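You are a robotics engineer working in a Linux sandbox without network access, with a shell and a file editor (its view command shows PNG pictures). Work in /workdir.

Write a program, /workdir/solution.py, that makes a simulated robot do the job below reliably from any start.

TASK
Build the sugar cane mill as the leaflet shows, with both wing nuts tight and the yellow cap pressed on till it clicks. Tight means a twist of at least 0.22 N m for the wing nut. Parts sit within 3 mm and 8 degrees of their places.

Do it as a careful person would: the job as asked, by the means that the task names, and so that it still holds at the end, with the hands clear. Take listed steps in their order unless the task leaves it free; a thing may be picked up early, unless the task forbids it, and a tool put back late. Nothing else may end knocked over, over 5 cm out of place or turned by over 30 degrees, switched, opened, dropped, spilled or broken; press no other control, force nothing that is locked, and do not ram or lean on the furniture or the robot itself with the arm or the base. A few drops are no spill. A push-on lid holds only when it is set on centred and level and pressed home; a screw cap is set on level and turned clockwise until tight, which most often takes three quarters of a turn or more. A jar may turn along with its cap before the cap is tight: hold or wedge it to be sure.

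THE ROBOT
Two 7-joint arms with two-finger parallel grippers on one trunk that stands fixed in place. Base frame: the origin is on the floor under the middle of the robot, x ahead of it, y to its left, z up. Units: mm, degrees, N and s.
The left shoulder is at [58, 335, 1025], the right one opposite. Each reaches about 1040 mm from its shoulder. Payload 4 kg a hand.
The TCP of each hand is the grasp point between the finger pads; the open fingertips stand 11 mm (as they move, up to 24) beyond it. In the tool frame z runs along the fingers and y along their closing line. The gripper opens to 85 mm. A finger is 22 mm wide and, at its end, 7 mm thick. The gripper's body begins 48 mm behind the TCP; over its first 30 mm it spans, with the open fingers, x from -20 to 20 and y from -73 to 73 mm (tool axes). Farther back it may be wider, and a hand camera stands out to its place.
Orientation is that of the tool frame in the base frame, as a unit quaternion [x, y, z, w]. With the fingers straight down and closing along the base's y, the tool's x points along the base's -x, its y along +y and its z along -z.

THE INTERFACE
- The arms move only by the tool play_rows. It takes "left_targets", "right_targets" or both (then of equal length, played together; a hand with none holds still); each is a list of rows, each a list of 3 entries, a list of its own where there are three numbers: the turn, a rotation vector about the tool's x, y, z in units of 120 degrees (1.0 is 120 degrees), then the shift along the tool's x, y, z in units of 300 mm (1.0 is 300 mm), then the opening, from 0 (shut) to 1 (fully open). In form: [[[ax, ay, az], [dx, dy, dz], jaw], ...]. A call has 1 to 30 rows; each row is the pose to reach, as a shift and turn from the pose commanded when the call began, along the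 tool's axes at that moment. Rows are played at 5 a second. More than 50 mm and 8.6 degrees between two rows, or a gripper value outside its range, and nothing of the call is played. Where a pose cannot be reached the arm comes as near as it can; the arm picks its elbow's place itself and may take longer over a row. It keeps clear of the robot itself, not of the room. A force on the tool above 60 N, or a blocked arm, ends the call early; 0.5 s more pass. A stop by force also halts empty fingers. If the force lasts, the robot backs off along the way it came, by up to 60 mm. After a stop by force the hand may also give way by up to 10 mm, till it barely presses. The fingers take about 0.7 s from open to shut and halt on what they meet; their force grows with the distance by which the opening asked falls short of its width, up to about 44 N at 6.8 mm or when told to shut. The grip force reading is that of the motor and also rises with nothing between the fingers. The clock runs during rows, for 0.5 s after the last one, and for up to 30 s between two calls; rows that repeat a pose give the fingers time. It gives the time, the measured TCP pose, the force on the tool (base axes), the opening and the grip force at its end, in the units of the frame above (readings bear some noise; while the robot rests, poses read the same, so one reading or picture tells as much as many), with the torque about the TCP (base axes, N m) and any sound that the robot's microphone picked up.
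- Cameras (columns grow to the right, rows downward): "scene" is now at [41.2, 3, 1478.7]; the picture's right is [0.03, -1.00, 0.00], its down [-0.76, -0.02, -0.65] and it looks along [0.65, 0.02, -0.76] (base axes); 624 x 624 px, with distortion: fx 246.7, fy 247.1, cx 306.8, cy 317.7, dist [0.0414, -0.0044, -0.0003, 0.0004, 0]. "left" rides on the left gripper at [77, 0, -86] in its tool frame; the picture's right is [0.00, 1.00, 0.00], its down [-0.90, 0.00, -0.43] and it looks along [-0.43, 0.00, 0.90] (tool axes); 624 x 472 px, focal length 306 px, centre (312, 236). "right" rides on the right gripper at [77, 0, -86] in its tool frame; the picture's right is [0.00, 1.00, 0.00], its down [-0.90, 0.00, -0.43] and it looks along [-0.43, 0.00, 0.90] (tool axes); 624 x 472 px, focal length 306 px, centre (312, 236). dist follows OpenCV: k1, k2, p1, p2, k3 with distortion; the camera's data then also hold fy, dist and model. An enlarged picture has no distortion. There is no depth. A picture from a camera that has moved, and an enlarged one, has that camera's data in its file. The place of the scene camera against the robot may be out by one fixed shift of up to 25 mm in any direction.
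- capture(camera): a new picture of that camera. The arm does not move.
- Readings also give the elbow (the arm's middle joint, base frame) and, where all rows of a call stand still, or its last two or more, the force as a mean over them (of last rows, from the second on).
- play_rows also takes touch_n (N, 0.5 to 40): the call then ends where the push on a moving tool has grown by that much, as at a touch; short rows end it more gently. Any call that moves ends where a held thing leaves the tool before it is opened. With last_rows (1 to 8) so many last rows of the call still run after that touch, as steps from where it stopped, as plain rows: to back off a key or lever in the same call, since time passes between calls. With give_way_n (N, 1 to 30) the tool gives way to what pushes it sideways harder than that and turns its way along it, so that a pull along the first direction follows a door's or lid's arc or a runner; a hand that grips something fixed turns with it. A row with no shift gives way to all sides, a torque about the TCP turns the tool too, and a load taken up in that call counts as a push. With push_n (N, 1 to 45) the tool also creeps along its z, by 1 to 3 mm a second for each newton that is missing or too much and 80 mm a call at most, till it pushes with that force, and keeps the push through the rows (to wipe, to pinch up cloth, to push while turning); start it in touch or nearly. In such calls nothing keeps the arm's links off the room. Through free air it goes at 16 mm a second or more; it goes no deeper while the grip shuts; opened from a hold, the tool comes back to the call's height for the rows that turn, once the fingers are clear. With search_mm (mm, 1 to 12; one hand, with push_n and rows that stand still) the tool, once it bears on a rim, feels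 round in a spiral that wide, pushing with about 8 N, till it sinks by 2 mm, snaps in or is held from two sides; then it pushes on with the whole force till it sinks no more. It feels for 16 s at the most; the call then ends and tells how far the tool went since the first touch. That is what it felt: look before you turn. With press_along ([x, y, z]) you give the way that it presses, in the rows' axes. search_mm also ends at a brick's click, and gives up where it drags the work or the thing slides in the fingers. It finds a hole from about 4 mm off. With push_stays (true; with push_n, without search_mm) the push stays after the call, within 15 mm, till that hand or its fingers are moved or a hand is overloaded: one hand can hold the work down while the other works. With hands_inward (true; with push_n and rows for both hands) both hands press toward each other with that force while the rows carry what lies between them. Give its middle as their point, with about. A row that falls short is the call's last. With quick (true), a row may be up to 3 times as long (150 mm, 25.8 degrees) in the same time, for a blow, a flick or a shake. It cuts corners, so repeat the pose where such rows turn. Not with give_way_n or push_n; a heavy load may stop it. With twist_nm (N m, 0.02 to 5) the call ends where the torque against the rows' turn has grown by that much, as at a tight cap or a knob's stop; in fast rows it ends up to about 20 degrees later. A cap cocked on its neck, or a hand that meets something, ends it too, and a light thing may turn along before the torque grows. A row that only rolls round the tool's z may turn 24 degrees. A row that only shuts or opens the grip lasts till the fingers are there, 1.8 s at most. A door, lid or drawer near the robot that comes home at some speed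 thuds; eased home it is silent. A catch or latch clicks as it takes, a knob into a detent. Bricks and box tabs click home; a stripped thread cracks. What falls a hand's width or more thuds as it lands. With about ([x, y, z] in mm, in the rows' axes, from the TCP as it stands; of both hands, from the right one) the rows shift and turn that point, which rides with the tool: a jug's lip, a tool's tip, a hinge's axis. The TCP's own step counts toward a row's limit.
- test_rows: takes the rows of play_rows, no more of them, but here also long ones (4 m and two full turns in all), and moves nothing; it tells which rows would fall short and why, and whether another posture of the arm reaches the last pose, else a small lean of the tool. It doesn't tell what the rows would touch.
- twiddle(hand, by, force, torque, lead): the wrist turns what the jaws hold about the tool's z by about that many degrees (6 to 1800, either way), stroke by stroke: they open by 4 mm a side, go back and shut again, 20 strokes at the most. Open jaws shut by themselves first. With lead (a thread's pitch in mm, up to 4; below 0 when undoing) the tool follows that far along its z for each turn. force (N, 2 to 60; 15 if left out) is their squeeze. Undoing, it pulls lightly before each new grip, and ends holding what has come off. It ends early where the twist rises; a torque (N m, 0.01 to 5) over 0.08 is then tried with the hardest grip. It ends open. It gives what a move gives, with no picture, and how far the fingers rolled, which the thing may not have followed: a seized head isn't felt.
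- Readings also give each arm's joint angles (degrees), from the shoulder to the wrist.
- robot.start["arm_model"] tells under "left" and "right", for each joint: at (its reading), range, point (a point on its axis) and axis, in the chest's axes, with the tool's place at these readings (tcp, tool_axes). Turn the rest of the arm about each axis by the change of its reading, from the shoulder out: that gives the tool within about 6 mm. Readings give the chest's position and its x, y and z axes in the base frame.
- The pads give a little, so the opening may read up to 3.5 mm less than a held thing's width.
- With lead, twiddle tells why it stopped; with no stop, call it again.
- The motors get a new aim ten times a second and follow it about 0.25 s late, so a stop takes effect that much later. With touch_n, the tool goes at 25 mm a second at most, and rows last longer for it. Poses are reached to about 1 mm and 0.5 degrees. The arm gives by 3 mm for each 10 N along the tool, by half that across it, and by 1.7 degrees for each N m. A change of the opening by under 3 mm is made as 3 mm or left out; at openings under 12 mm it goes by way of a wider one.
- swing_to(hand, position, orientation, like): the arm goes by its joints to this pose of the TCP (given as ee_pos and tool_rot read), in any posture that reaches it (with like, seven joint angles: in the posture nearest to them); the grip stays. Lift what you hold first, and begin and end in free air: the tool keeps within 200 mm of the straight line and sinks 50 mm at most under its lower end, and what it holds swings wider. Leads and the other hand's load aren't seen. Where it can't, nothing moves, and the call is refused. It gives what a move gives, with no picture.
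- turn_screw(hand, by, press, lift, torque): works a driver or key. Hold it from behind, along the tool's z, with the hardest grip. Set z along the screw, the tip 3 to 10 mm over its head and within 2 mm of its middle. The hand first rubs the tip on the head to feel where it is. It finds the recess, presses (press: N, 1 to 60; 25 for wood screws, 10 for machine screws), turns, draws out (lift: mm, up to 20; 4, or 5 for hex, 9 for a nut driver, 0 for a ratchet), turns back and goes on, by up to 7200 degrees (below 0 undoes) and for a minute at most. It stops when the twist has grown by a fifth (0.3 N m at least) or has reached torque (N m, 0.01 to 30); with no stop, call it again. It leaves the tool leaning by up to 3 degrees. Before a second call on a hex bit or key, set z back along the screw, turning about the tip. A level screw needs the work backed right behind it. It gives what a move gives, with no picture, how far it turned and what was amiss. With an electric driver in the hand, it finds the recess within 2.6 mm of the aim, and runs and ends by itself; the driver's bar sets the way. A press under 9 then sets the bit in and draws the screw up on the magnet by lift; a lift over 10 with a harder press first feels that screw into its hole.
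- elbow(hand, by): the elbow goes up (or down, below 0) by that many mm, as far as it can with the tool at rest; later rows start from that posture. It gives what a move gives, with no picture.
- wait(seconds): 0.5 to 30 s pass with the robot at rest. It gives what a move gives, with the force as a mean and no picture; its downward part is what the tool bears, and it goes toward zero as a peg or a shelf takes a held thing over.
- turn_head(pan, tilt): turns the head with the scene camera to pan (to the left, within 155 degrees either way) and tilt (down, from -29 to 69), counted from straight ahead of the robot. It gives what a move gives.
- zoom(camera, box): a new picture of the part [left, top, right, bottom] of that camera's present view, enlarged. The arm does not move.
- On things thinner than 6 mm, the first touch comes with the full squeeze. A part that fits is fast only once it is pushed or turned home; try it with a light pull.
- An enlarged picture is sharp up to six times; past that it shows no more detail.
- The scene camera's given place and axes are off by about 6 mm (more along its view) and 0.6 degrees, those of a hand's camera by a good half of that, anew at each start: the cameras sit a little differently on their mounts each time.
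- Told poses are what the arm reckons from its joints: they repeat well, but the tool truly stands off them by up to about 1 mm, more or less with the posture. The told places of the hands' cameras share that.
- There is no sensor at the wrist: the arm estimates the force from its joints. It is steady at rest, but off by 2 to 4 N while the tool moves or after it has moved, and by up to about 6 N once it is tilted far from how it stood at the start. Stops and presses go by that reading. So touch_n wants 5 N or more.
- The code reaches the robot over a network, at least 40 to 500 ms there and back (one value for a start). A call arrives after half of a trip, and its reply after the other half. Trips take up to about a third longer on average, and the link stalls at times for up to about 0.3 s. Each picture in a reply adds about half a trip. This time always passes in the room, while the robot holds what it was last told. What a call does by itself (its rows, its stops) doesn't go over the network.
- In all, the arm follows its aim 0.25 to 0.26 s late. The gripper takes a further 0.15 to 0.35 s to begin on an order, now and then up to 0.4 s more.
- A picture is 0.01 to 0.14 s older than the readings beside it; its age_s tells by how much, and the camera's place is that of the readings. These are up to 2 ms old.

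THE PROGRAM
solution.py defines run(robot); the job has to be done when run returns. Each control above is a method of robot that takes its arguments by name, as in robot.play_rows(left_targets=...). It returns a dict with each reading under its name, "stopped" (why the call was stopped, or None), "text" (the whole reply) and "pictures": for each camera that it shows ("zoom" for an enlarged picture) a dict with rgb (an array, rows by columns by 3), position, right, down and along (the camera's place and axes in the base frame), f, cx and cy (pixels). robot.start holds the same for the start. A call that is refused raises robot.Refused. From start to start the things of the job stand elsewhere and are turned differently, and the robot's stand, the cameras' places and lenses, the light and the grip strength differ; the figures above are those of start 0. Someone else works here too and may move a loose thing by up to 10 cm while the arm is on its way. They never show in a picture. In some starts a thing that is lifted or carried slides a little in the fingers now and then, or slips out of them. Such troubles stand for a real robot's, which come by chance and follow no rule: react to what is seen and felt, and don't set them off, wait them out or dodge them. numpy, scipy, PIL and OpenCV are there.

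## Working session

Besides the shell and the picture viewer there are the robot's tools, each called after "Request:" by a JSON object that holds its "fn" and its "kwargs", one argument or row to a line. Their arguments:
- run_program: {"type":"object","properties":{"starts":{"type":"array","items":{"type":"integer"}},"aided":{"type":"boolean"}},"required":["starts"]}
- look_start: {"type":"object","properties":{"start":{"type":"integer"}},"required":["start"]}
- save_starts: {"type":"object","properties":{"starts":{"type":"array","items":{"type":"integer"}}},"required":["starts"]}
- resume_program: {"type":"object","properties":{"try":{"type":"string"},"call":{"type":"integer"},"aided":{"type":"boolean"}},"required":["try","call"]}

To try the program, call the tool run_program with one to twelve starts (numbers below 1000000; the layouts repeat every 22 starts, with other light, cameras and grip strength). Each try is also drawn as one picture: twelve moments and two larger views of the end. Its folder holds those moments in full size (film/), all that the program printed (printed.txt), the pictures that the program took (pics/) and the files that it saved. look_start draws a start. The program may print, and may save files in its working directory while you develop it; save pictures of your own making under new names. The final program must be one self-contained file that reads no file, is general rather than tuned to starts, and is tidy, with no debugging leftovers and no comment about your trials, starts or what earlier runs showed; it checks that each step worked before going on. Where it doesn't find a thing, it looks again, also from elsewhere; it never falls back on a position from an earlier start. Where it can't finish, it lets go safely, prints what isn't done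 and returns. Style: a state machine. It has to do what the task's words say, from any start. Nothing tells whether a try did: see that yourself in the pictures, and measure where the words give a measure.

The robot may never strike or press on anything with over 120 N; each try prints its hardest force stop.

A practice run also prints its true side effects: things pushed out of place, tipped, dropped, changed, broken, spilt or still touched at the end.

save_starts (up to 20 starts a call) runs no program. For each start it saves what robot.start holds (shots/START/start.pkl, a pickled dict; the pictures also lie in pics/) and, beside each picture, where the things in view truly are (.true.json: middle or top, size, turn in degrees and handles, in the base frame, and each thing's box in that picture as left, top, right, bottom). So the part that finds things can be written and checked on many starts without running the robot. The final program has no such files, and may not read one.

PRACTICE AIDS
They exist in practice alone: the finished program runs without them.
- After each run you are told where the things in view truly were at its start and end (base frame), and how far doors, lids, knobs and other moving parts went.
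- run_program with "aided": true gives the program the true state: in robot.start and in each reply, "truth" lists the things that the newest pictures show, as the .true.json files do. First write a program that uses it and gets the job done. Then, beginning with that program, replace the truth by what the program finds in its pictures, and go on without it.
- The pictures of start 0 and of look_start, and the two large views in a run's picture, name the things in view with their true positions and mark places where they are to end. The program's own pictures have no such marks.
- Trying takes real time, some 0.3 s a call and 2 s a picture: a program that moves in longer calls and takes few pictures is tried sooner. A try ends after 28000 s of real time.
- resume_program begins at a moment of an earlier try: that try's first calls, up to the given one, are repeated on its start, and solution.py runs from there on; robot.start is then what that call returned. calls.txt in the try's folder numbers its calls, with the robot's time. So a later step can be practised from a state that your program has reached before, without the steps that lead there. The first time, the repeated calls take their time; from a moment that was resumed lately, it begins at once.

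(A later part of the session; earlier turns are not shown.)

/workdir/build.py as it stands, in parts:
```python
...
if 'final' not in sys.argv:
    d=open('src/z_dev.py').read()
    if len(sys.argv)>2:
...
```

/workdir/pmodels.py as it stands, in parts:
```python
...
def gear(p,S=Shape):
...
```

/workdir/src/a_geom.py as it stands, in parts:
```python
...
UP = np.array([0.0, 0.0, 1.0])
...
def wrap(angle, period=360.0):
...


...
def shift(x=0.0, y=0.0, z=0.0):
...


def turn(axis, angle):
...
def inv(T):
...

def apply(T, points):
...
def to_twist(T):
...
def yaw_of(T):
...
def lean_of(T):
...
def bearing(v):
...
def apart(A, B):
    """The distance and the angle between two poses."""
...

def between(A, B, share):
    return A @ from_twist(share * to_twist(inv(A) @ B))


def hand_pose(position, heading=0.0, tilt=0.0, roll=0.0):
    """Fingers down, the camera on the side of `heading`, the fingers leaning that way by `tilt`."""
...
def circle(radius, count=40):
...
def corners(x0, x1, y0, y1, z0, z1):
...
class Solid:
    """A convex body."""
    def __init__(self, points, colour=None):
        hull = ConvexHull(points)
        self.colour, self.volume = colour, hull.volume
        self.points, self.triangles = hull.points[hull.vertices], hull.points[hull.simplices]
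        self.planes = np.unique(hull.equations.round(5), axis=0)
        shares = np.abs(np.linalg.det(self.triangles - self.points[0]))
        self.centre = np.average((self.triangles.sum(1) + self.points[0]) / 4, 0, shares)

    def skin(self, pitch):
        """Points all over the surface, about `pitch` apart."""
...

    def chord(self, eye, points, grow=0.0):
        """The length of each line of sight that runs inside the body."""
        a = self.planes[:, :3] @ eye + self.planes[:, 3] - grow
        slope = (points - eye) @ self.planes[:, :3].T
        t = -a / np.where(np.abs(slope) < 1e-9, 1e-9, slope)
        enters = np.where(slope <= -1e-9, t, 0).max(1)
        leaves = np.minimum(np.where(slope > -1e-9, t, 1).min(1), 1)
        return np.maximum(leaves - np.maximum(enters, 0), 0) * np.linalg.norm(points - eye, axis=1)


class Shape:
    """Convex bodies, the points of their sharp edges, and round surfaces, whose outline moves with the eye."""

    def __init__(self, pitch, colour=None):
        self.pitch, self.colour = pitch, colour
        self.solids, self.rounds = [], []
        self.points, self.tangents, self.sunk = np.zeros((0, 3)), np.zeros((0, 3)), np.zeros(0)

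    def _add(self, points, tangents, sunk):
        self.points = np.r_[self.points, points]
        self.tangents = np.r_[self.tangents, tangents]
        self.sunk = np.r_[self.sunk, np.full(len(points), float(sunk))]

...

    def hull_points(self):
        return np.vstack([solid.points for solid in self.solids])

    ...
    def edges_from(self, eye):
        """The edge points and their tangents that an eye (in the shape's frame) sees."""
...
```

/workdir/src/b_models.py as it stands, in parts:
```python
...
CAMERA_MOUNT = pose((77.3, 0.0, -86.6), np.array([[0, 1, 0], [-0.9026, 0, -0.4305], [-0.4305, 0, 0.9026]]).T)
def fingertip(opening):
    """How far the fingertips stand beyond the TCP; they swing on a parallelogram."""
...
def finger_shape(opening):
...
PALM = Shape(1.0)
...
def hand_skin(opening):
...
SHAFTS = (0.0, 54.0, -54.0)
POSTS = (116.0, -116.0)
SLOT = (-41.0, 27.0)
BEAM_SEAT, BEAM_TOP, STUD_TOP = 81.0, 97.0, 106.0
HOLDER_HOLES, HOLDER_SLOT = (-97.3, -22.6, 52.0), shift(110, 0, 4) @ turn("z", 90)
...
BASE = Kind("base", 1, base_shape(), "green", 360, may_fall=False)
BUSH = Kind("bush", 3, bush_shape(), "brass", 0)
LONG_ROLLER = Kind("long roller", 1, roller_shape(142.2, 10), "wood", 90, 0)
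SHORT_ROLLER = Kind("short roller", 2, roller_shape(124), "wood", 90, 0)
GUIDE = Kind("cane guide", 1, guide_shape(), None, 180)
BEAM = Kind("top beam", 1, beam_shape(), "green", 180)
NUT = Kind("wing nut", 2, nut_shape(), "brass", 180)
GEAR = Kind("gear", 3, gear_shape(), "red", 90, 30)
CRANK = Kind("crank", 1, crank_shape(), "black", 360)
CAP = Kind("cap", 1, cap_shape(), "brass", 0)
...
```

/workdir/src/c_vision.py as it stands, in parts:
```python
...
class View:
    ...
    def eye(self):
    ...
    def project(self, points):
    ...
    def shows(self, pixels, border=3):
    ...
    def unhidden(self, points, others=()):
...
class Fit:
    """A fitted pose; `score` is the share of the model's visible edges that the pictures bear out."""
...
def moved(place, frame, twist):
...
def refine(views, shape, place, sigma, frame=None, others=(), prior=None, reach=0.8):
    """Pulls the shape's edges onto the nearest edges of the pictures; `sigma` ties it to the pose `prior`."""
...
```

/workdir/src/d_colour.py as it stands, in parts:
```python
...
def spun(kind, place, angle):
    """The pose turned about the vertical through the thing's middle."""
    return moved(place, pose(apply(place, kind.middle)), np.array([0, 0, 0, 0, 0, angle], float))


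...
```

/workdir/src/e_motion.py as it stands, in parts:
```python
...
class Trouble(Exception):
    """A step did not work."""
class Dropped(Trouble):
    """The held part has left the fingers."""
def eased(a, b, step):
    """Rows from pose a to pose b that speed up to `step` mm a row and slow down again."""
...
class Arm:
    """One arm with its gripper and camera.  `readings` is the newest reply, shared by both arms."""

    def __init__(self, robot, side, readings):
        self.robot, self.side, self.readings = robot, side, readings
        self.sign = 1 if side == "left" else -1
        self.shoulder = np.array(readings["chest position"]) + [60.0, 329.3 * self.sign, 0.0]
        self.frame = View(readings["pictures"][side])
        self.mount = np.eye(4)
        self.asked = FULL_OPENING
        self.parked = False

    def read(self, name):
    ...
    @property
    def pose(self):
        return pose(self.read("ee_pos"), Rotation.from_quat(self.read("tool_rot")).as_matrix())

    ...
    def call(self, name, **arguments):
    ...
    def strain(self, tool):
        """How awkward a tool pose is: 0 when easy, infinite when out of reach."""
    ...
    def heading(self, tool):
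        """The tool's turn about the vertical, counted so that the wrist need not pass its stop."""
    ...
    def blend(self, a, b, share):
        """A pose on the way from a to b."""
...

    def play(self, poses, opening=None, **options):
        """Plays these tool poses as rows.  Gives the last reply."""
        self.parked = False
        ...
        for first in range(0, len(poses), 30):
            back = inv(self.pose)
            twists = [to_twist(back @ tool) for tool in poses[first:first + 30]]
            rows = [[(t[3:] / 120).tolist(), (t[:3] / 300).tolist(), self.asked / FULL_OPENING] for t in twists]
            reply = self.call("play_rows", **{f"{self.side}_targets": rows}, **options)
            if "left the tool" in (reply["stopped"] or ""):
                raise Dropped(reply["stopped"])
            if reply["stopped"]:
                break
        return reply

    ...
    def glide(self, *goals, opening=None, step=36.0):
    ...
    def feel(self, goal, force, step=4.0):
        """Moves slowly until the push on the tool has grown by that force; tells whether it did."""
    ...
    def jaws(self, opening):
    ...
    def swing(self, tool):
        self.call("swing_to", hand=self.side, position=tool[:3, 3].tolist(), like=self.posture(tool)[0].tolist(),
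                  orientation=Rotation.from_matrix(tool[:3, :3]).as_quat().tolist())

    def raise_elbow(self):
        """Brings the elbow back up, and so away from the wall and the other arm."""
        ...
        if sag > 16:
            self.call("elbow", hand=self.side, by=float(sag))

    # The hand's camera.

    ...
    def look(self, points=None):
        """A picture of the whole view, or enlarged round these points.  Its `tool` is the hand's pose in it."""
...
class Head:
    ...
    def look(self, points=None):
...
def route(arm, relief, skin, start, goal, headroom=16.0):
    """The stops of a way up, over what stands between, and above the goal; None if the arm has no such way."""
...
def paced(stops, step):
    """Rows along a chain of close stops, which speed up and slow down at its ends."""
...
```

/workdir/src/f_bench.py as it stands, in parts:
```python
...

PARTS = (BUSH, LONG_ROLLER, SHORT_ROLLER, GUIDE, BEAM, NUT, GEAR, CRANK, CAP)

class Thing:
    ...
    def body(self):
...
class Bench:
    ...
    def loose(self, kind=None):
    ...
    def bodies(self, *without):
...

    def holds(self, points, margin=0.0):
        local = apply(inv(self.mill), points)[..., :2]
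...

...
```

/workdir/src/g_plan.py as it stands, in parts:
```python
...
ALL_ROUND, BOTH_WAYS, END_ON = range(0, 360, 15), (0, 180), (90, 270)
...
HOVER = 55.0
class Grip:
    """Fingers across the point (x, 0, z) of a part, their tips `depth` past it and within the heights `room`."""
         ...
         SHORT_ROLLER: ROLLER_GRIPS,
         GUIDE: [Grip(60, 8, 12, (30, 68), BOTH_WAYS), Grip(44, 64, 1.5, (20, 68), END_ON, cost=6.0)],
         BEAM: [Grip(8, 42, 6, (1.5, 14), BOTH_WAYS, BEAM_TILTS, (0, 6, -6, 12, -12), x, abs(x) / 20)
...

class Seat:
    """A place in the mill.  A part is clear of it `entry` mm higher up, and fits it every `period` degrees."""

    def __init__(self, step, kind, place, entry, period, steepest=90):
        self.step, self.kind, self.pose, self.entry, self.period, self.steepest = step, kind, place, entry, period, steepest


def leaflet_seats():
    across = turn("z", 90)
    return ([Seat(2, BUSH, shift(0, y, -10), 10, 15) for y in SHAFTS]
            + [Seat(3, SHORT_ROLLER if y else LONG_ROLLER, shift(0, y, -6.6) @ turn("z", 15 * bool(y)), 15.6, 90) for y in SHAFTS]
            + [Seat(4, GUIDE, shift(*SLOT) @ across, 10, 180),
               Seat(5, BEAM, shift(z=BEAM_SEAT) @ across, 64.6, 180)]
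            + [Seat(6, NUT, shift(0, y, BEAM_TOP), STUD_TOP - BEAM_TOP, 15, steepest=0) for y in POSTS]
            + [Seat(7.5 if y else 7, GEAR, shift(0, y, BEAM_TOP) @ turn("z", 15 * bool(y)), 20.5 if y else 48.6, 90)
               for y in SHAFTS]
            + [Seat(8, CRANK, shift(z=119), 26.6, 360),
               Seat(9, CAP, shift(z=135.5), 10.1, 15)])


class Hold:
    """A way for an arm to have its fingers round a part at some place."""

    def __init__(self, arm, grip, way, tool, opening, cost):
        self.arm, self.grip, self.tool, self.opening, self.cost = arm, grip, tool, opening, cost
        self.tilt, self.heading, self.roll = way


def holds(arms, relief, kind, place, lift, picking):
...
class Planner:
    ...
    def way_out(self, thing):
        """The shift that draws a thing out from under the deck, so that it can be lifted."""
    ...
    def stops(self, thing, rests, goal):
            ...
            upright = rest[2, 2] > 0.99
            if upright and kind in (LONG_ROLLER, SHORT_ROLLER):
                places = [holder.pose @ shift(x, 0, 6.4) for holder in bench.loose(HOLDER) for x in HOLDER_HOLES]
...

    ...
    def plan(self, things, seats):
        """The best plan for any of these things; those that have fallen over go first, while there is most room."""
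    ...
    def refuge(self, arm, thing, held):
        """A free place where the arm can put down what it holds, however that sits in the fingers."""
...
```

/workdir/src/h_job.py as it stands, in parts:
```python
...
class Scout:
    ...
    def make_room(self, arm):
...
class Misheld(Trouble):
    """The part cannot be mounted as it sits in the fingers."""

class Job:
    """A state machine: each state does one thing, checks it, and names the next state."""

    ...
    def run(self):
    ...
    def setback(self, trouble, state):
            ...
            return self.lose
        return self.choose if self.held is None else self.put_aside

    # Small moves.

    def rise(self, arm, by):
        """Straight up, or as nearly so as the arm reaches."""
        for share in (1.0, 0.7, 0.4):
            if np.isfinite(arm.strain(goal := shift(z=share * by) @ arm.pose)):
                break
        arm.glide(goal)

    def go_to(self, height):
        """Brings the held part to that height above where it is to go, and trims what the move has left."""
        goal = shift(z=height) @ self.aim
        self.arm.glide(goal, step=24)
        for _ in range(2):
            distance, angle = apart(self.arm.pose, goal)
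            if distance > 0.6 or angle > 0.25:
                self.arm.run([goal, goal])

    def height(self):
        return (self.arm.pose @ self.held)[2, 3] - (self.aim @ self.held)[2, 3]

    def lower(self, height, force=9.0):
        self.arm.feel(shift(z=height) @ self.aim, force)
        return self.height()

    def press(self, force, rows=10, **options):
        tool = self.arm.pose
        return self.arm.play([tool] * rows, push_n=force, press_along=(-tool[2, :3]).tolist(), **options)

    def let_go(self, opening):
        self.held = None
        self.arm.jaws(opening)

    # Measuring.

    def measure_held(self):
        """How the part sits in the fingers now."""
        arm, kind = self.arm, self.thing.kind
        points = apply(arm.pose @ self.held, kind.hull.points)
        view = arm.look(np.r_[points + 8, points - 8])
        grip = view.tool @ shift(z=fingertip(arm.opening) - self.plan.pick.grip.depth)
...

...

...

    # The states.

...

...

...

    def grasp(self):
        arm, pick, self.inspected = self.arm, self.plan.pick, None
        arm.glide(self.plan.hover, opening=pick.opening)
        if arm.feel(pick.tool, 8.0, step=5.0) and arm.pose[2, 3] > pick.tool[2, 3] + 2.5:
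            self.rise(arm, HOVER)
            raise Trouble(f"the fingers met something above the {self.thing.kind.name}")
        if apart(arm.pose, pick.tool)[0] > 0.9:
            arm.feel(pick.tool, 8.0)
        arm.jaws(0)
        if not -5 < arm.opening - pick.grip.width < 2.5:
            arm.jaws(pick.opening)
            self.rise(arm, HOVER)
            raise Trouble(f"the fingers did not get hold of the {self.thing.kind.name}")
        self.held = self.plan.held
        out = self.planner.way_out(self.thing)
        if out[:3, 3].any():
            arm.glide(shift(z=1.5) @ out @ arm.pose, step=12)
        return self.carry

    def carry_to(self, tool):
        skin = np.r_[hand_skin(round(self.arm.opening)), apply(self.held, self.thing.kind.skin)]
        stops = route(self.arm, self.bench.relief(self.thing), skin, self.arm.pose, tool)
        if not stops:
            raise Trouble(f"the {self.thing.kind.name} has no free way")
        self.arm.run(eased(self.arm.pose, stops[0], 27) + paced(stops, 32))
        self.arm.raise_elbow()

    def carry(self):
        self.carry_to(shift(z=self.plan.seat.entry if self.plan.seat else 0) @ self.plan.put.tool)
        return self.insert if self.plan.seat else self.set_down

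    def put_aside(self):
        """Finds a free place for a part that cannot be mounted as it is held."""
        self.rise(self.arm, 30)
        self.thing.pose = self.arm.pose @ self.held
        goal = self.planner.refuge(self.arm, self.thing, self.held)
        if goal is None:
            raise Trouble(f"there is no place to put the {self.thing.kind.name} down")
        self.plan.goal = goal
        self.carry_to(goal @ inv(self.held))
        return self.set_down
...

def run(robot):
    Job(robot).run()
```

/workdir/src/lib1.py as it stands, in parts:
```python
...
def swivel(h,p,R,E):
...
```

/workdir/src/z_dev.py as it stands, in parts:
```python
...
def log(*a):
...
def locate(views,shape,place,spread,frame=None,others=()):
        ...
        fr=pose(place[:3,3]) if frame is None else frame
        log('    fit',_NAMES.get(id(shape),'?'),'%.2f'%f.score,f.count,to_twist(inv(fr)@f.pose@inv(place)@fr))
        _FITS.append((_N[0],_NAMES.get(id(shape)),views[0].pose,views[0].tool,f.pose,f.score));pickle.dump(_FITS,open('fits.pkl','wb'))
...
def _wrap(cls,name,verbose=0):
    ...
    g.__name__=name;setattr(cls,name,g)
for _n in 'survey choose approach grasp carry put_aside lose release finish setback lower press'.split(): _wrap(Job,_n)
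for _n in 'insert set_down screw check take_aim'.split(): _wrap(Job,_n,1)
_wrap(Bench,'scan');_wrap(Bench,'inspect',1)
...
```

```bash
cd /workdir && cat > ed.py <<'E'
def sub(f,a,b):
    f='/workdir/src/'+f if '/' not in f else f
    s=open(f).read();assert s.count(a)==1,(f,a[:60],s.count(a));open(f,'w').write(s.replace(a,b))
def between(f,a,b,new):
    f='/workdir/src/'+f
    s=open(f).read();assert s.count(a)==1,(f,a,s.count(a));i=s.index(a);j=s.index(b,i+1) if b else len(s);open(f,'w').write(s[:i]+new+s[j:])
E
python - <<'E'
from ed import *
# geometry: quick rejection, joined shapes
sub('a_geom.py','''        self.centre = np.average((self.triangles.sum(1) + self.points[0]) / 4, 0, shares)
''','''        self.centre = np.average((self.triangles.sum(1) + self.points[0]) / 4, 0, shares)
        self.radius = np.linalg.norm(self.points - self.centre, axis=1).max()
''')
between('a_geom.py','    def chord(','class Shape','''    def chord(self, eye, points, grow=0.0):
        """The length of each line of sight that runs inside the body."""
        rays, towards = points - eye, self.centre - eye
        lengths, chords = np.linalg.norm(rays, axis=1), np.zeros(len(points))
        near = (rays @ towards) ** 2 > (towards @ towards - (self.radius + 1) ** 2) * lengths ** 2
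        if near.any():
            slope = rays[near] @ self.planes[:, :3].T
            t = (grow - self.planes[:, :3] @ eye - self.planes[:, 3]) / np.where(np.abs(slope) < 1e-9, 1e-9, slope)
            enters = np.where(slope <= -1e-9, t, 0).max(1)
            leaves = np.minimum(np.where(slope > -1e-9, t, 1).min(1), 1)
            chords[near] = np.maximum(leaves - np.maximum(enters, 0), 0) * lengths[near]
        return chords


''')
sub('a_geom.py','''    def hull_points(self):''','''    def include(self, other, place, span):
        """Takes in another upright shape, with those of its edges that lie within `span` of the z axis."""
        points = apply(place, other.points)
        near = np.hypot(points[:, 0], points[:, 1]) < span
        self._add(points[near], other.tangents[near] @ place[:3, :3].T, other.sunk[near])
        rounds = [(*apply(place, centre), radius, slope) for *centre, radius, slope in other.rounds]
        self.rounds += [(x, y, z, radius, slope) for x, y, z, radius, slope in rounds if np.hypot(x, y) + radius < span]
        self.solids += [Solid(apply(place, solid.points), solid.colour) for solid in other.solids]

    def hull_points(self):''')
sub('a_geom.py',"np.full(len(points), float(sunk))]","np.broadcast_to(sunk, len(points))]")
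sub('a_geom.py','''def between(A, B, share):''','''def swivel(T, point, angle):
    """The pose turned about the vertical through a point."""
    return pose(point) @ turn("z", angle) @ pose(-np.asarray(point)) @ T


def between(A, B, share):''')
sub('d_colour.py',"moved(place, pose(apply(place, kind.middle)), np.array([0, 0, 0, 0, 0, angle], float))","swivel(place, apply(place, kind.middle), angle)")
# the arm remembers what it was told
sub('e_motion.py','''    """One arm with its gripper and camera.  `readings` is the newest reply, shared by both arms."""''','''    """One arm with its gripper and camera.  `readings` is the newest reply, shared by both arms;
    `pose` is the tool's commanded pose, from which the next rows count."""''')
sub('e_motion.py','''        self.mount = np.eye(4)
        self.asked''','''        self.mount, self.pose = np.eye(4), self.measured
        self.asked''')
sub('e_motion.py','''    def pose(self):
        return pose(self.read''','''    def measured(self):
        return pose(self.read''')
sub('e_motion.py','''    def play(self, poses''','''    def arrive(self, wanted):
        """Reckons the commanded pose after a move from the wanted one and the noisy measured one."""
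        distance, angle = apart(wanted, self.measured)
        true_to_rows = distance < 2.0 and angle < 1.5 and not self.readings["stopped"]
        self.pose = between(wanted, self.measured, 0.25 if true_to_rows else 1.0)

    def play(self, poses''')
sub('e_motion.py','''            back = inv(self.pose)
            twists = [to_twist(back @ tool) for tool in poses[first:first + 30]]
''','''            batch = poses[first:first + 30]
            twists = [to_twist(inv(self.pose) @ tool) for tool in batch]
''')
sub('e_motion.py','''            if "left the tool"''','''            self.arrive(batch[-1])
            if "left the tool"''')
sub('e_motion.py','''as_quat().tolist())
''','''as_quat().tolist())
        self.arrive(tool)
''')
sub('e_motion.py','''by=float(sag))
''','''by=float(sag))
            self.arrive(self.pose)
''')
# seats
sub('g_plan.py',"GUIDE: [Grip(60, 8, 12, (30, 68), BOTH_WAYS), Grip(44, 64, 1.5, (20, 68), END_ON, cost=6.0)],","GUIDE: [Grip(44, 64, 1.5, (20, 68), END_ON), Grip(60, 8, 12, (30, 68), BOTH_WAYS, cost=4.0)],")
between('g_plan.py','class Seat:','class Hold:','''class Seat:
    """A place in the mill.  A part is clear of it `entry` mm higher up, and fits it every `period` degrees.
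    The edges within `span` mm of it show a camera where it is."""

    def __init__(self, step, kind, place, entry, period, span, steepest=90):
        self.step, self.kind, self.pose, self.entry = step, kind, place, entry
        self.period, self.span, self.steepest = period, span, steepest

    @property
    def keyed(self):
        """Whether the part goes on the square of a roller's shaft."""
        return self.kind in (GEAR, CRANK)


def leaflet_seats():
    across = turn("z", 90)
    meshing = {y: shift(0, y) @ turn("z", 15 * bool(y)) for y in SHAFTS}
    return ([Seat(2, BUSH, shift(0, y, -10), 10, 15, 75) for y in SHAFTS]
            + [Seat(3, SHORT_ROLLER if y else LONG_ROLLER, shift(z=-6.6) @ meshing[y], 15.6, 90, 55) for y in SHAFTS]
            + [Seat(4, GUIDE, shift(*SLOT) @ across, 10, 180, 60),
               Seat(5, BEAM, shift(z=BEAM_SEAT) @ across, 64.6, 180, 135)]
            + [Seat(6, NUT, shift(0, y, BEAM_TOP), STUD_TOP - BEAM_TOP, 15, 30, steepest=0) for y in POSTS]
            + [Seat(7.5 if y else 7, GEAR, shift(z=BEAM_TOP) @ meshing[y], 20.5 if y else 48.6, 90, 18) for y in SHAFTS]
            + [Seat(8, CRANK, shift(z=119), 26.6, 360, 18),
               Seat(9, CAP, shift(z=135.5), 10.1, 15, 18)])


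''')
sub('f_bench.py','''    def holds(self, points''','''    def mounted(self):
        return [thing for thing in self.things if thing.seat]

    def site(self, seat):
        """What stands round a seat, as one shape in the seat's frame."""
        shape, back = Shape(1.0), inv(self.mill @ seat.pose)
        for part, place in [(BASE.shape, self.mill)] + [thing.body for thing in self.mounted()]:
            shape.include(part, back @ place, seat.span)
        return shape

    def holds(self, points''')
between('h_job.py','    # Small moves.','    # The states.','''    # Small moves.

    @property
    def aim(self):
        """The tool's pose that puts the held part on its target."""
        return self.target @ inv(self.held)

    @property
    def height(self):
        """How far the held part is above its target."""
        return (self.arm.measured @ self.held)[2, 3] - self.target[2, 3]

    def rise(self, by):
        """Straight up, or as nearly so as the arm reaches."""
        for share in (1.0, 0.7, 0.4):
            if np.isfinite(self.arm.strain(goal := shift(z=share * by) @ self.arm.pose)):
                break
        self.arm.glide(goal)

    def go_to(self, height):
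        self.arm.glide(shift(z=height) @ self.aim, step=24)

    def lower(self, height, force=9.0):
        """Lowers the held part to that height, or until it meets something; tells the height reached."""
        self.arm.feel(shift(z=height) @ self.aim, force)
        return self.height

    def press(self, force, **options):
        """Pushes straight down; tells whether something clicked."""
        tool = self.arm.pose
        reply = self.arm.play([tool] * 8, push_n=force, press_along=(-tool[2, :3]).tolist(), **options)
        return "click" in str(reply.get("heard"))

    def let_go(self, opening):
        self.held = None
        self.arm.jaws(opening)

    def carry_to(self, tool):
        """Takes the held part to above that tool pose, clear of everything."""
        skin = np.r_[hand_skin(round(self.arm.opening)), apply(self.held, self.thing.kind.skin)]
        stops = route(self.arm, self.bench.relief(self.thing), skin, self.arm.pose, tool)
        if not stops:
            raise Trouble(f"the {self.thing.kind.name} has no free way")
        self.arm.run(eased(self.arm.pose, stops[0], 27) + paced(stops, 32))
        self.arm.raise_elbow()

    # Measuring.

    def measure_held(self):
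        """Finds how the part sits in the fingers now."""
        arm, kind, others = self.arm, self.thing.kind, self.bench.bodies(self.thing)
        points = apply(arm.pose @ self.held, kind.hull.points)
        view = arm.look(np.r_[points + 8, points - 8])
        grip = view.tool @ shift(z=fingertip(arm.opening) - self.plan.pick.grip.depth)
        best = Fit(None, 0.0, 0)
        for spread in ([4, 1, 3, 2, 4, 6], [14, 2, 14, 8, 35, 15]):
            fit = locate([view], kind.shape, view.tool @ self.held, spread, grip, others)
            best = fit if fit.score > best.score + 0.04 else best
            if best.score > 0.72:
                break
        if best.score < 0.58:
            raise Misheld(f"the {kind.name} is not clearly seen in the fingers")
        if kind is GEAR:
            best = max((refine([view], kind.shape, best.pose @ turn("z", spin), np.full(6, 0.5), None, others)
                        for spin in (0, 30, -30)), key=lambda fit: fit.score)
        self.held = inv(view.tool) @ best.pose
        self.thing.pose = arm.pose @ self.held

    def stand_off(self):
        """A tool pose beside the seat from which the camera looks past the held part at the seat."""
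        arm, seat = self.arm, self.plan.seat
        site, relief = self.bench.site(seat), self.bench.relief(self.thing)
        above = shift(z=seat.entry + 16) @ self.aim
        local = site.edges_from(apply(inv(self.bench.mill @ seat.pose) @ above, CAMERA_MOUNT[:3, 3]))[0]
        points = apply(self.bench.mill @ seat.pose, local)
        weights = 1 / (1 + (np.hypot(local[:, 0], local[:, 1]) / (0.5 * seat.span)) ** 2)

        def worth(tool):
            arm.frame.pose = tool @ CAMERA_MOUNT
            hand = [(finger_shape(round(arm.opening)), tool), (PALM, tool), (seat.kind.shape, tool @ self.held)]
            seen = arm.frame.shows(arm.frame.project(points)) & arm.frame.unhidden(points, hand)
            return (np.average(seen, weights=weights) - 0.02 * arm.strain(tool) - 0.002 * apart(tool, above)[0]
                    - 0.004 * max(relief.rise(tool, self.plan.skin) + 16, 0))

        return max([above] + [shift(*xy) @ above for xy in np.r_[circle(30, 8), circle(50, 8)]], key=worth)

    def measure_seat(self):
        """The seat's pose as this arm's camera sees it; on a shaft, it is turned as the shaft's square is."""
        seat = self.plan.seat
        site, place = self.bench.site(seat), self.bench.mill @ seat.pose
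        view = self.arm.look(apply(place, np.r_[site.points, corners(-25, 25, -25, 25, -10, seat.entry + 5)]))
        swing = 45 if seat.keyed else 10 if seat.kind is CAP else 0.6 if seat.kind is BEAM else 0
        fit = locate([view], site, place, [4.5, 4.5, 0, 0, 0, swing], None, [thing.body for thing in self.bench.loose()])
        clear = fit.score > 0.5 and fit.count > 40
        if seat.keyed:
            shaft = next(thing for thing in self.bench.mounted() if thing.kind in ROLLERS and thing.seat.over(seat))
            place, square = (fit.pose if clear else place), yaw_of(inv(self.bench.mill @ seat.pose) @ shaft.pose)
            return place @ turn("z", wrap(square, 90))
        return fit.pose if clear else place

    def take_aim(self, socket):
        """Chooses how the held part is to be turned in the socket, so that the hand can follow."""
        arm, seat = self.arm, self.plan.seat
        period = 90 if seat.keyed else seat.period
        planned = round(yaw_of(inv(socket) @ self.plan.goal) / period) * period
        as_held = yaw_of(inv(socket) @ self.plan.put.tool @ self.held)
        nearest = round(as_held / period) * period
        relief = self.bench.relief(self.thing)
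        for spin in [as_held] if period < 90 else [planned] * (seat.period > 90) + [nearest] + [as_held] * (seat.kind in ROLLERS):
            self.target = socket @ turn("z", spin)
            if (np.isfinite(arm.strain(self.aim) + arm.strain(shift(z=seat.entry + 8) @ self.aim))
                    and relief.rise(self.aim, hand_skin(self.plan.put.opening), 1) < 1.5):
                return
        raise Misheld(f"the {seat.kind.name} has shifted too far in the fingers")

    def mesh_turn(self):
        """How far a gear or the crank has to turn its shaft to end as the leaflet shows, in mesh with the middle gear."""
        seat, mill = self.plan.seat, self.bench.mill
        spin = yaw_of(inv(mill @ seat.pose) @ self.target)
        if seat.over(None):
            return wrap(-spin, seat.period)
        middle = next(thing for thing in self.bench.mounted() if thing.kind is GEAR and thing.seat.over(None))
        view = self.arm.look(apply(middle.pose, 1.3 * GEAR.hull.points))
        fit = locate([view], GEAR.shape, middle.pose, [4, 4, 0, 0, 0, 15], None, self.bench.bodies(middle))
        if fit.score > 0.55:
            middle.pose = middle.pose @ turn("z", yaw_of(inv(middle.pose) @ fit.pose))
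        return wrap(-yaw_of(inv(mill) @ middle.pose) - spin, 30)

''')
E
grep -n "self.rise(\|self.aim\b\|height()" src/h_job.py | sed -n '1,60p'
```

```text
164:        self.arm = self.thing = self.held = self.aim = None
212:        self.arm.glide(shift(z=height) @ self.aim, step=24)
216:        self.arm.feel(shift(z=height) @ self.aim, force)
264:        above = shift(z=seat.entry + 16) @ self.aim
302:            if (np.isfinite(arm.strain(self.aim) + arm.strain(shift(z=seat.entry + 8) @ self.aim))
303:                    and relief.rise(self.aim, hand_skin(self.plan.put.opening), 1) < 1.5):
362:            self.rise(arm, HOVER)
369:            self.rise(arm, HOVER)
391:        self.rise(self.arm, 30)
407:        self.aim = self.plan.goal @ inv(self.held)
408:        if not np.isfinite(arm.strain(self.aim)) or self.bench.relief(self.thing).rise(self.aim, hand_skin(opening), 2) > 1:
409:            self.aim = planned
410:        self.go_to(max(self.height(), 20))
415:        self.rise(arm, HOVER)
430:            self.go_to(self.height())
431:            if self.height() > seat.entry + 12 or attempt:
456:            log("height", self.height())
466:        self.rise(arm, HOVER)
473:        self.rise(self.arm, HOVER)
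```

```bash
cd /workdir && python - <<'E'
from ed import *
sub('g_plan.py','''        self.period, self.span, self.steepest = period, span, steepest

    @property
    def keyed(self):
        """Whether the part goes on the square of a roller's shaft."""
        return self.kind in (GEAR, CRANK)
''','''        self.period, self.span, self.steepest = period, span, steepest
        self.y, self.keyed = place[1, 3], kind in (GEAR, CRANK)
''')
sub('f_bench.py','PARTS = (BUSH','ROLLERS = (LONG_ROLLER, SHORT_ROLLER)\nPARTS = (BUSH')
sub('g_plan.py','kind in (LONG_ROLLER, SHORT_ROLLER)','kind in ROLLERS')
sub('f_bench.py','''    def site(self''','''    def part_at(self, y, *kinds):
        return next(thing for thing in self.mounted() if thing.kind in kinds and thing.seat.y == y)

    def site(self''')
sub('h_job.py','''        clear = fit.score > 0.5 and fit.count > 40
        if seat.keyed:
            shaft = next(thing for thing in self.bench.mounted() if thing.kind in ROLLERS and thing.seat.over(seat))
            place, square = (fit.pose if clear else place), yaw_of(inv(self.bench.mill @ seat.pose) @ shaft.pose)
            return place @ turn("z", wrap(square, 90))
        return fit.pose if clear else place
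''','''        square = yaw_of(inv(place) @ self.bench.part_at(seat.y, *ROLLERS).pose) if seat.keyed else 0
        return (fit.pose if fit.score > 0.5 and fit.count > 40 else place) @ turn("z", square)
''')
between('h_job.py','    def take_aim(','    # The states.','''    def choose_spin(self):
        """Chooses how the held part is to be turned in its socket, so that the hand can follow."""
        arm, seat = self.arm, self.plan.seat
        period = 90 if seat.keyed else seat.period
        as_held = yaw_of(inv(self.socket) @ self.plan.put.tool @ self.held)
        fitting = round(as_held / period) * period
        relief = self.bench.relief(self.thing)
        for spin in [fitting] * (period >= 90) + [as_held] * (period < 90 or seat.kind in ROLLERS):
            self.target = self.socket @ turn("z", spin)
            if (np.isfinite(arm.strain(self.aim) + arm.strain(shift(z=seat.entry + 8) @ self.aim))
                    and relief.rise(self.aim, hand_skin(self.plan.put.opening), 1) < 1.5):
                return
        raise Misheld(f"the {seat.kind.name} has shifted too far in the fingers")

    def measure_middle_gear(self):
        middle = self.bench.part_at(0, GEAR)
        view = self.arm.look(apply(middle.pose, 1.3 * GEAR.hull.points))
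        fit = locate([view], GEAR.shape, middle.pose, [4, 4, 0, 0, 0, 15], None, self.bench.bodies(middle))
        if fit.score > 0.55:
            middle.pose = middle.pose @ turn("z", yaw_of(inv(middle.pose) @ fit.pose))

    def measure_placed(self, spin):
        """The released part's pose against its target, whose turn is known within `spin`; None if it is not seen there."""
        kind, others = self.thing.kind, self.bench.bodies(self.thing)
        points = apply(self.target, kind.hull.points)
        view, best = self.arm.look(np.r_[points + 12, points - 12]), Fit(None, 0.0, 0)
        for spread in ([2, 2, 0, 0, 0, spin], [3, 3, 9, 4, 4, spin]):
            fit = locate([view], kind.shape, self.target, spread, None, others)
            best = fit if fit.score > best.score + 0.06 else best
        return inv(self.target) @ best.pose if best.score > 0.55 else None

''')
sub('h_job.py',"self.arm = self.thing = self.held = self.aim = None","self.arm = self.thing = self.held = self.socket = self.target = None")
sub('h_job.py','''class Job:''','''class Blocked(Trouble):
    """The part has met a rim on its way in."""


class Job:''')
between('h_job.py','    def grasp(self):','def run(robot)','''    def grasp(self):
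        arm, pick, self.inspected = self.arm, self.plan.pick, None
        arm.glide(self.plan.hover, opening=pick.opening)
        if arm.feel(pick.tool, 8.0, step=5.0) and arm.pose[2, 3] > pick.tool[2, 3] + 2.5:
            self.rise(HOVER)
            raise Trouble(f"the fingers met something above the {self.thing.kind.name}")
        arm.jaws(0)
        if not -5 < arm.opening - pick.grip.width < 2.5:
            arm.jaws(pick.opening)
            self.rise(HOVER)
            raise Trouble(f"the fingers did not get hold of the {self.thing.kind.name}")
        self.held, self.target = self.plan.held, self.plan.goal
        out = self.planner.way_out(self.thing)
        if out[:3, 3].any():
            arm.glide(shift(z=1.5) @ out @ arm.pose, step=12)
        return self.carry if self.plan.seat else self.set_down

    def put_aside(self):
        """Finds a free place for a part that cannot be mounted as it is held."""
        self.rise(30)
        self.thing.pose = self.arm.pose @ self.held
        self.target = self.planner.refuge(self.arm, self.thing, self.held)
        if self.target is None:
            raise Trouble(f"there is no place to put the {self.thing.kind.name} down")
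        return self.set_down

    def set_down(self):
        arm, opening, held = self.arm, round(self.arm.opening) + 13, self.held
        self.carry_to(self.aim)
        try:
            self.measure_held()
        except Misheld:
            pass
        if not np.isfinite(arm.strain(self.aim)) or self.bench.relief(self.thing).rise(self.aim, hand_skin(opening), 2) > 1:
            self.held = held
        self.go_to(max(self.height, 20))
        self.go_to(20)
        self.lower(-12, 7.0)
        self.thing.pose = self.target
        self.let_go(opening)
        self.rise(HOVER)
        return self.choose

    def carry(self):
        """Takes the part to beside its seat, and measures both."""
        seat = self.plan.seat
        self.carry_to(self.stand_off())
        self.measure_held()
        self.socket = self.measure_seat()
        if seat.kind is GEAR and seat.y:
            self.measure_middle_gear()
        self.choose_spin()
        return self.insert

    def insert(self):
        """Brings the part over its seat, looks whether it has slid meanwhile, and lowers it in."""
        seat = self.plan.seat
        self.carry_to(shift(z=seat.entry) @ self.aim)
        self.go_to(seat.entry + 8)
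        self.measure_held()
        self.choose_spin()
        self.go_to(seat.entry + 4)
        if seat.keyed:
            self.mesh()
        height = self.lower(-4)
        if seat.kind is NUT and height < seat.entry + 1.5:
            self.thing.pose, self.strokes = self.arm.pose @ self.held, 0
            return self.screw
        if seat.kind in (BUSH, CAP) and height < seat.entry - 1:
            return self.press_home
        if height > 2.5:
            raise Blocked(f"the {seat.kind.name} does not go into its place")
        return self.release

    def mesh(self):
        """Sets a gear or the crank on its square, and turns it as the leaflet shows or into mesh with the middle gear."""
        seat, mill = self.plan.seat, self.bench.mill
        engaged = 13.5 if seat.y else 4.0
        if self.lower(engaged) > engaged + 2:
            raise Blocked(f"the {seat.kind.name} does not go on its shaft")
        spin = yaw_of(inv(mill @ seat.pose) @ self.target)
        angle = wrap(-spin - yaw_of(inv(mill) @ self.bench.part_at(0, GEAR).pose), 30) if seat.y else wrap(-spin, seat.period)
        start, rows = self.arm.pose, int(abs(angle) / 4) + 1
        if abs(angle) > 1:
            self.arm.run([swivel(start, self.target[:3, 3], angle * (k + 1) / rows) for k in range(rows)])
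            self.target = self.target @ turn("z", angle)

    def press_home(self):
        self.clicked = self.press(45)
        log("height", self.height)
        self.go_to(self.height + 2)
        self.lower(-4)
        return self.release

    def screw(self):
        """Gives the nut a clockwise stroke, as far as the wrist goes or until it resists."""
        arm, axis = self.arm, self.target[:3, 3]
        start, push = arm.pose, 0.0 if self.strokes else 1.2
        self.held = None
        self.strokes += 1
        if self.strokes > 24:
            raise Trouble("the wing nut does not get tight")
        angles = np.arange(6, max(arm.heading(start) - bearing(axis - arm.shoulder) + 103, 40), 6)
        rows = [shift(z=-push - PITCH * angle / 360) @ swivel(start, axis, -angle) for angle in angles]
        stopped = arm.play(rows, twist_nm=0.65)["stopped"]
        self.thing.pose = swivel(self.thing.pose, axis, arm.heading(arm.pose) - arm.heading(start))
        return self.tighten if stopped else self.regrip

    def regrip(self):
        """Swings the open hand back, and takes the nut again between its wings."""
        arm, axis = self.arm, self.target[:3, 3]
        arm.jaws(54)
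        wound = bearing(axis - arm.shoulder) + 65
        start = arm.pose
        goal = hand_pose(axis + (fingertip(18) + 3.5) * UP, wound + wrap(yaw_of(self.thing.pose) - wound, 180))
        arm.run([arm.blend(start, goal, share) for share in np.linspace(0, 1, int(abs(arm.heading(goal) - arm.heading(start)) / 8) + 3)[1:]])
        arm.jaws(0)
        if abs(arm.opening - 18) > 2:
            raise Trouble("the fingers did not get hold of the wing nut")
        return self.screw

    def tighten(self):
        return self.release

    def release(self):
        if self.held is not None:
            self.thing.pose = self.arm.pose @ self.held
        self.target = self.target @ turn("z", yaw_of(inv(self.target) @ self.thing.pose))
        self.let_go(self.plan.put.opening)
        self.rise(HOVER)
        return self.check

    def check(self):
        """Looks whether the part sits in its seat."""
        seat, thing = self.plan.seat, self.thing
        off = self.measure_placed(20 if seat.kind is NUT else 7)
        if off is None:
            raise Dropped(f"the {seat.kind.name} is not seen in its place")
        if np.linalg.norm(off[:3, 3]) > 2.8 or lean_of(off) > 5:
            thing.pose = self.target @ off
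            raise Trouble(f"the {seat.kind.name} does not sit in its place")
        place = self.bench.mill @ seat.pose
        thing.seat, thing.pose = seat, place @ turn("z", yaw_of(inv(place) @ self.target @ off))
        if seat.keyed:
            shaft = self.bench.part_at(seat.y, *ROLLERS)
            shaft.pose = pose(shaft.pose[:3, 3], thing.pose[:3, :3])
        self.open_seats.remove(seat)
        self.setbacks = self.rounds = 0
        return self.choose

    def lose(self):
        """The part has slipped out: it is forgotten, so that it will be looked for."""
        self.last_seen = self.arm.pose[:3, 3]
        self.bench.things.remove(self.thing)
        self.let_go(self.plan.pick.opening)
        return self.choose

    def finish(self):
        """Lets go of whatever is held, and takes the hands away."""
        if self.held is not None:
            self.let_go(round(self.arm.opening) + 13)
        if self.planner:
            self.scout.make_room(None)


''')
sub('h_job.py','''        return self.choose if self.held is None else self.put_aside
''','''        if isinstance(trouble, Blocked) and self.setbacks % 4:
            return self.carry
        return self.choose if self.held is None else self.put_aside
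''')
sub('b_models.py','BEAM_SEAT, BEAM_TOP, STUD_TOP = 81.0, 97.0, 106.0','BEAM_SEAT, BEAM_TOP, STUD_TOP, PITCH = 81.0, 97.0, 106.0, 1.25')
sub('z_dev.py',"for _n in 'survey choose approach grasp carry put_aside lose release finish setback lower press'.split(): _wrap(Job,_n)\nfor _n in 'insert set_down screw check take_aim'.split(): _wrap(Job,_n,1)",
"for _n in 'survey choose approach grasp put_aside lose release finish setback lower press press_home regrip tighten'.split(): _wrap(Job,_n)\nfor _n in 'carry insert set_down screw check'.split(): _wrap(Job,_n,1)")
sub('z_dev.py',"_NAMES.get(id(shape),'?')","_NAMES.get(id(shape),'site')")
E
cat > e1.py <<'E'

_did=[0]
def tighten(self):
    arm=self.arm;axis=self.target[:3,3];h0=arm.heading(arm.pose)
    arm.call('wait',seconds=0.5);a=arm.read('ft_torque')[2]
    arm.jaws(24);log('HELD TORQUE',a-arm.read('ft_torque')[2]);arm.look();arm.jaws(0)
    if abs(a-arm.read('ft_torque')[2])<0.15 and self.strokes<7: return self.screw
    if not _did[0]:
      _did[0]=1
      T=arm.pose;arm.run([swivel(T,axis,a) for a in range(5,51,5)]);arm.look()
      for k in range(50):
        T=arm.pose;arm.run([swivel(T,axis,-1.5),swivel(T,axis,-3)]);log('RAMP',round(arm.heading(arm.measured),1),arm.read('ft_torque')[2],arm.opening)
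        if k%8==7: arm.look()
        if abs(arm.read('ft_torque')[2])>2.0 or arm.readings.get('heard'): break
    self.thing.pose=swivel(self.thing.pose,axis,arm.heading(arm.pose)-h0)
    return self.release
Job.tighten=tighten
E
EXP=e1.py python build.py 009 309 && cat p1.py | head -40
```

```text
2114 lines
from sv import *
load('f_bench','g_plan')
import time
def layout(k):
    s=pickle.load(open(f'shots/{k}/start.pkl','rb'));truth={}
    for f in glob.glob(f'shots/{k}/pics/*.true.json'):
        for t in json.load(open(f))['things']: truth[(t['name'],tuple(t['centre']))]=t
    v=View(s['pictures']['scene']);g=v.ground(v.pixels,740);r=np.hypot(g[...,0],g[...,1]);near=(r<1000)&(r>400)&(g[...,0]>100)
    cal=pickle.load(open('cal.pkl','rb'));c=[m for d,(m,_) in cal.items() if d.endswith(f'start{k}')]
    if c: b=c[0]
    else:
        maps={c:m*near for c,m in colour_maps(v,near).items()}
        b=max([m for p,a in blobs(v,maps['green'],760,4000)[:4] for m in match(v,maps,BASE,np.eye(4),p,760,90)],key=lambda r:r[0])[1]
        if abs(wrap(yaw_of(b)-bearing(b[:3,3])))>90: b=slide(v,maps,BASE,spun(BASE,b,180),30)[1]
        # remove the camera's shift by the gears
        gs=[t['centre'] for t in truth.values() if 'gear' in t['name']];bl=[v.ground(p,728) for p,a in blobs(v,maps['red'],728,800)]
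        off=[min((np.array(q)-x for x in bl),key=np.linalg.norm) for q in gs];off=np.median([o for o in off if np.linalg.norm(o)<50],0)
        b=shift(640,round((b[1,3]+off[1]+10)/50)*50-10,760.5)@turn('z',45*round(yaw_of(b)/45))
    B=Bench(shift(*b[:2,3],760.5)@turn('z',yaw_of(b)));B.fixtures=[(LEAFLET.shape,B.mill@shift(235,0,-DECK))]
    for d,l in pickle.load(open('leaf.pkl','rb')).items():
        if d.endswith(f'start{k}'): B.fixtures=[(LEAFLET.shape,shift(z=-3.7)@l)]
    for t in truth.values():
        kd,p=true_pose(t);B.things.append(Thing(kd,p))
    if HOLDER in B.missing():
        g=B.loose(GUIDE)[0].pose;B.things.append(Thing(HOLDER,shift(*g[:2,3],720)@turn('z',wrap(yaw_of(g)-yaw_of(b),180)+yaw_of(b)-90)@shift(-110)))
    return B,[Arm(None,h,s) for h in('left','right')]
if __name__=='__main__':
  for k in map(int,sys.argv[1:]):
    t0=time.time();B,arms=layout(k);P=Planner(arms,B);seats=leaflet_seats();out=[]
    while seats:
        now=[s for s in seats if s.step==seats[0].step];th=[t for t in B.loose() if t.kind in[s.kind for s in now]]
        p=P.plan(th,now)
        if p and not p.seat: out.append(f'[{p.arm.side[0]}{p.pick.tilt},{p.pick.grip.width} ({p.cost:.0f})->{apply(inv(B.mill),p.goal[:3,3])[:2].round()}]');p.thing.pose=p.goal;continue
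        if p: out.append(f"{p.thing.kind.name.split()[-1][:3]}:{p.arm.side[0]}{p.pick.tilt}{'r%d'%p.pick.roll if p.pick.roll else ''}"+(f'({p.cost:.0f})' if p.cost>4 else ''));t,s=p.thing,p.seat
        else:
            s=now[0];t=([t for t in th if t.kind is s.kind]or[Thing(s.kind,np.eye(4))])[0];out.append(f'FAIL-{s.kind.name}{t.middle.round() if t in th else "?"}p{len(P.picks(t))}')
            if t not in B.things: B.things.append(t)
        t.seat=s;t.pose=B.mill@s.pose;seats.remove(s)
    print(k,B.mill[:2,3].round(),' '.join(out),round(time.time()-t0))
```

Request:
{"fn": "resume_program", "kwargs": {
  "try": "009_start3",
  "call": 309
}}

```text
start 3: the program ran to its end; ended at 886 s after 165 calls; force stops 0; side effects: none; picture: runs/013_start3/film.png
truly, at the start (base frame, mm): brass bush middle [765.0, 327.0, 729.0], turned -133.0 degrees; short roller middle [690.0, 267.0, 782.0], turned 160.0 degrees; red gear wheel middle [512.0, 1.0, 731.0], turned 38.0 degrees; brass bush middle [483.0, -248.0, 729.0], turned -123.0 degrees; long drive roller middle [659.0, 451.0, 796.0], turned 27.0 degrees; red gear wheel middle [710.0, -351.0, 731.0], turned -12.0 degrees; brass bush middle [511.0, -134.0, 729.0], turned 68.0 degrees; short roller middle [689.0, 358.0, 782.0], turned -61.0 degrees; red gear wheel middle [583.0, -392.0, 731.0], turned -17.0 degrees; cane guide middle [546.0, 203.0, 759.0], turned 3.0 degrees; top beam middle [777.0, 10.0, 728.0], turned -107.0 degrees; mill crank middle [584.0, -260.0, 755.0], turned 167.0 degrees; wing nut middle [501.0, 85.0, 730.0], turned -116.0 degrees; wing nut middle [517.0, 483.0, 730.0], turned -50.0 degrees; yellow shaft cap middle [845.0, -316.0, 728.0], turned 22.0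 degrees
truly, at the end (base frame, mm): short roller middle [641.0, -64.0, 815.0], turned 104.0 degrees; red gear wheel middle [512.0, 1.0, 731.0], turned 38.0 degrees; long drive roller middle [640.0, -10.0, 829.0], turned 1.0 degrees; red gear wheel middle [710.0, -351.0, 731.0], turned -12.0 degrees; short roller middle [640.0, 44.0, 816.0], turned -74.0 degrees; red gear wheel middle [583.0, -392.0, 731.0], turned -17.0 degrees; cane guide middle [598.0, 16.0, 795.0], turned -90.0 degrees; top beam middle [640.0, -11.0, 848.0], turned -90.0 degrees; mill crank middle [584.0, -260.0, 755.0], turned 167.0 degrees; wing nut middle [640.0, -126.0, 866.0], turned -172.0 degrees; wing nut middle [517.0, 483.0, 730.0], turned -50.0 degrees; yellow shaft cap middle [845.0, -316.0, 728.0], turned 22.0 degrees; wooden roller holder middle [541.0, 313.0, 731.0], turned -87.0 degrees
setback 420 tighten stopped in row 2 (right hand): the held thing left the tool; the commanded pose is now the measured one
setback 472 choose the right arm did not get there: None
setback 474 finish the right arm did not get there: stopped in row 13 (right hand): the arm was blocked (upper arm on something outside); the commanded pose is now the measured one
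Not done: step 6, the wing nut is not mounted.
Not done: step 6, the wing nut is not mounted.
Not done: step 7, the gear is not mounted.
Not done: step 7, the gear is not mounted.
Not done: step 7, the gear is not mounted.
Not done: step 8, the crank is not mounted.
Not done: step 9, the cap is not mounted.
Not done: the right arm did not get there: None.
end: calls 474 time 886.3 real 330 cpu 30
```

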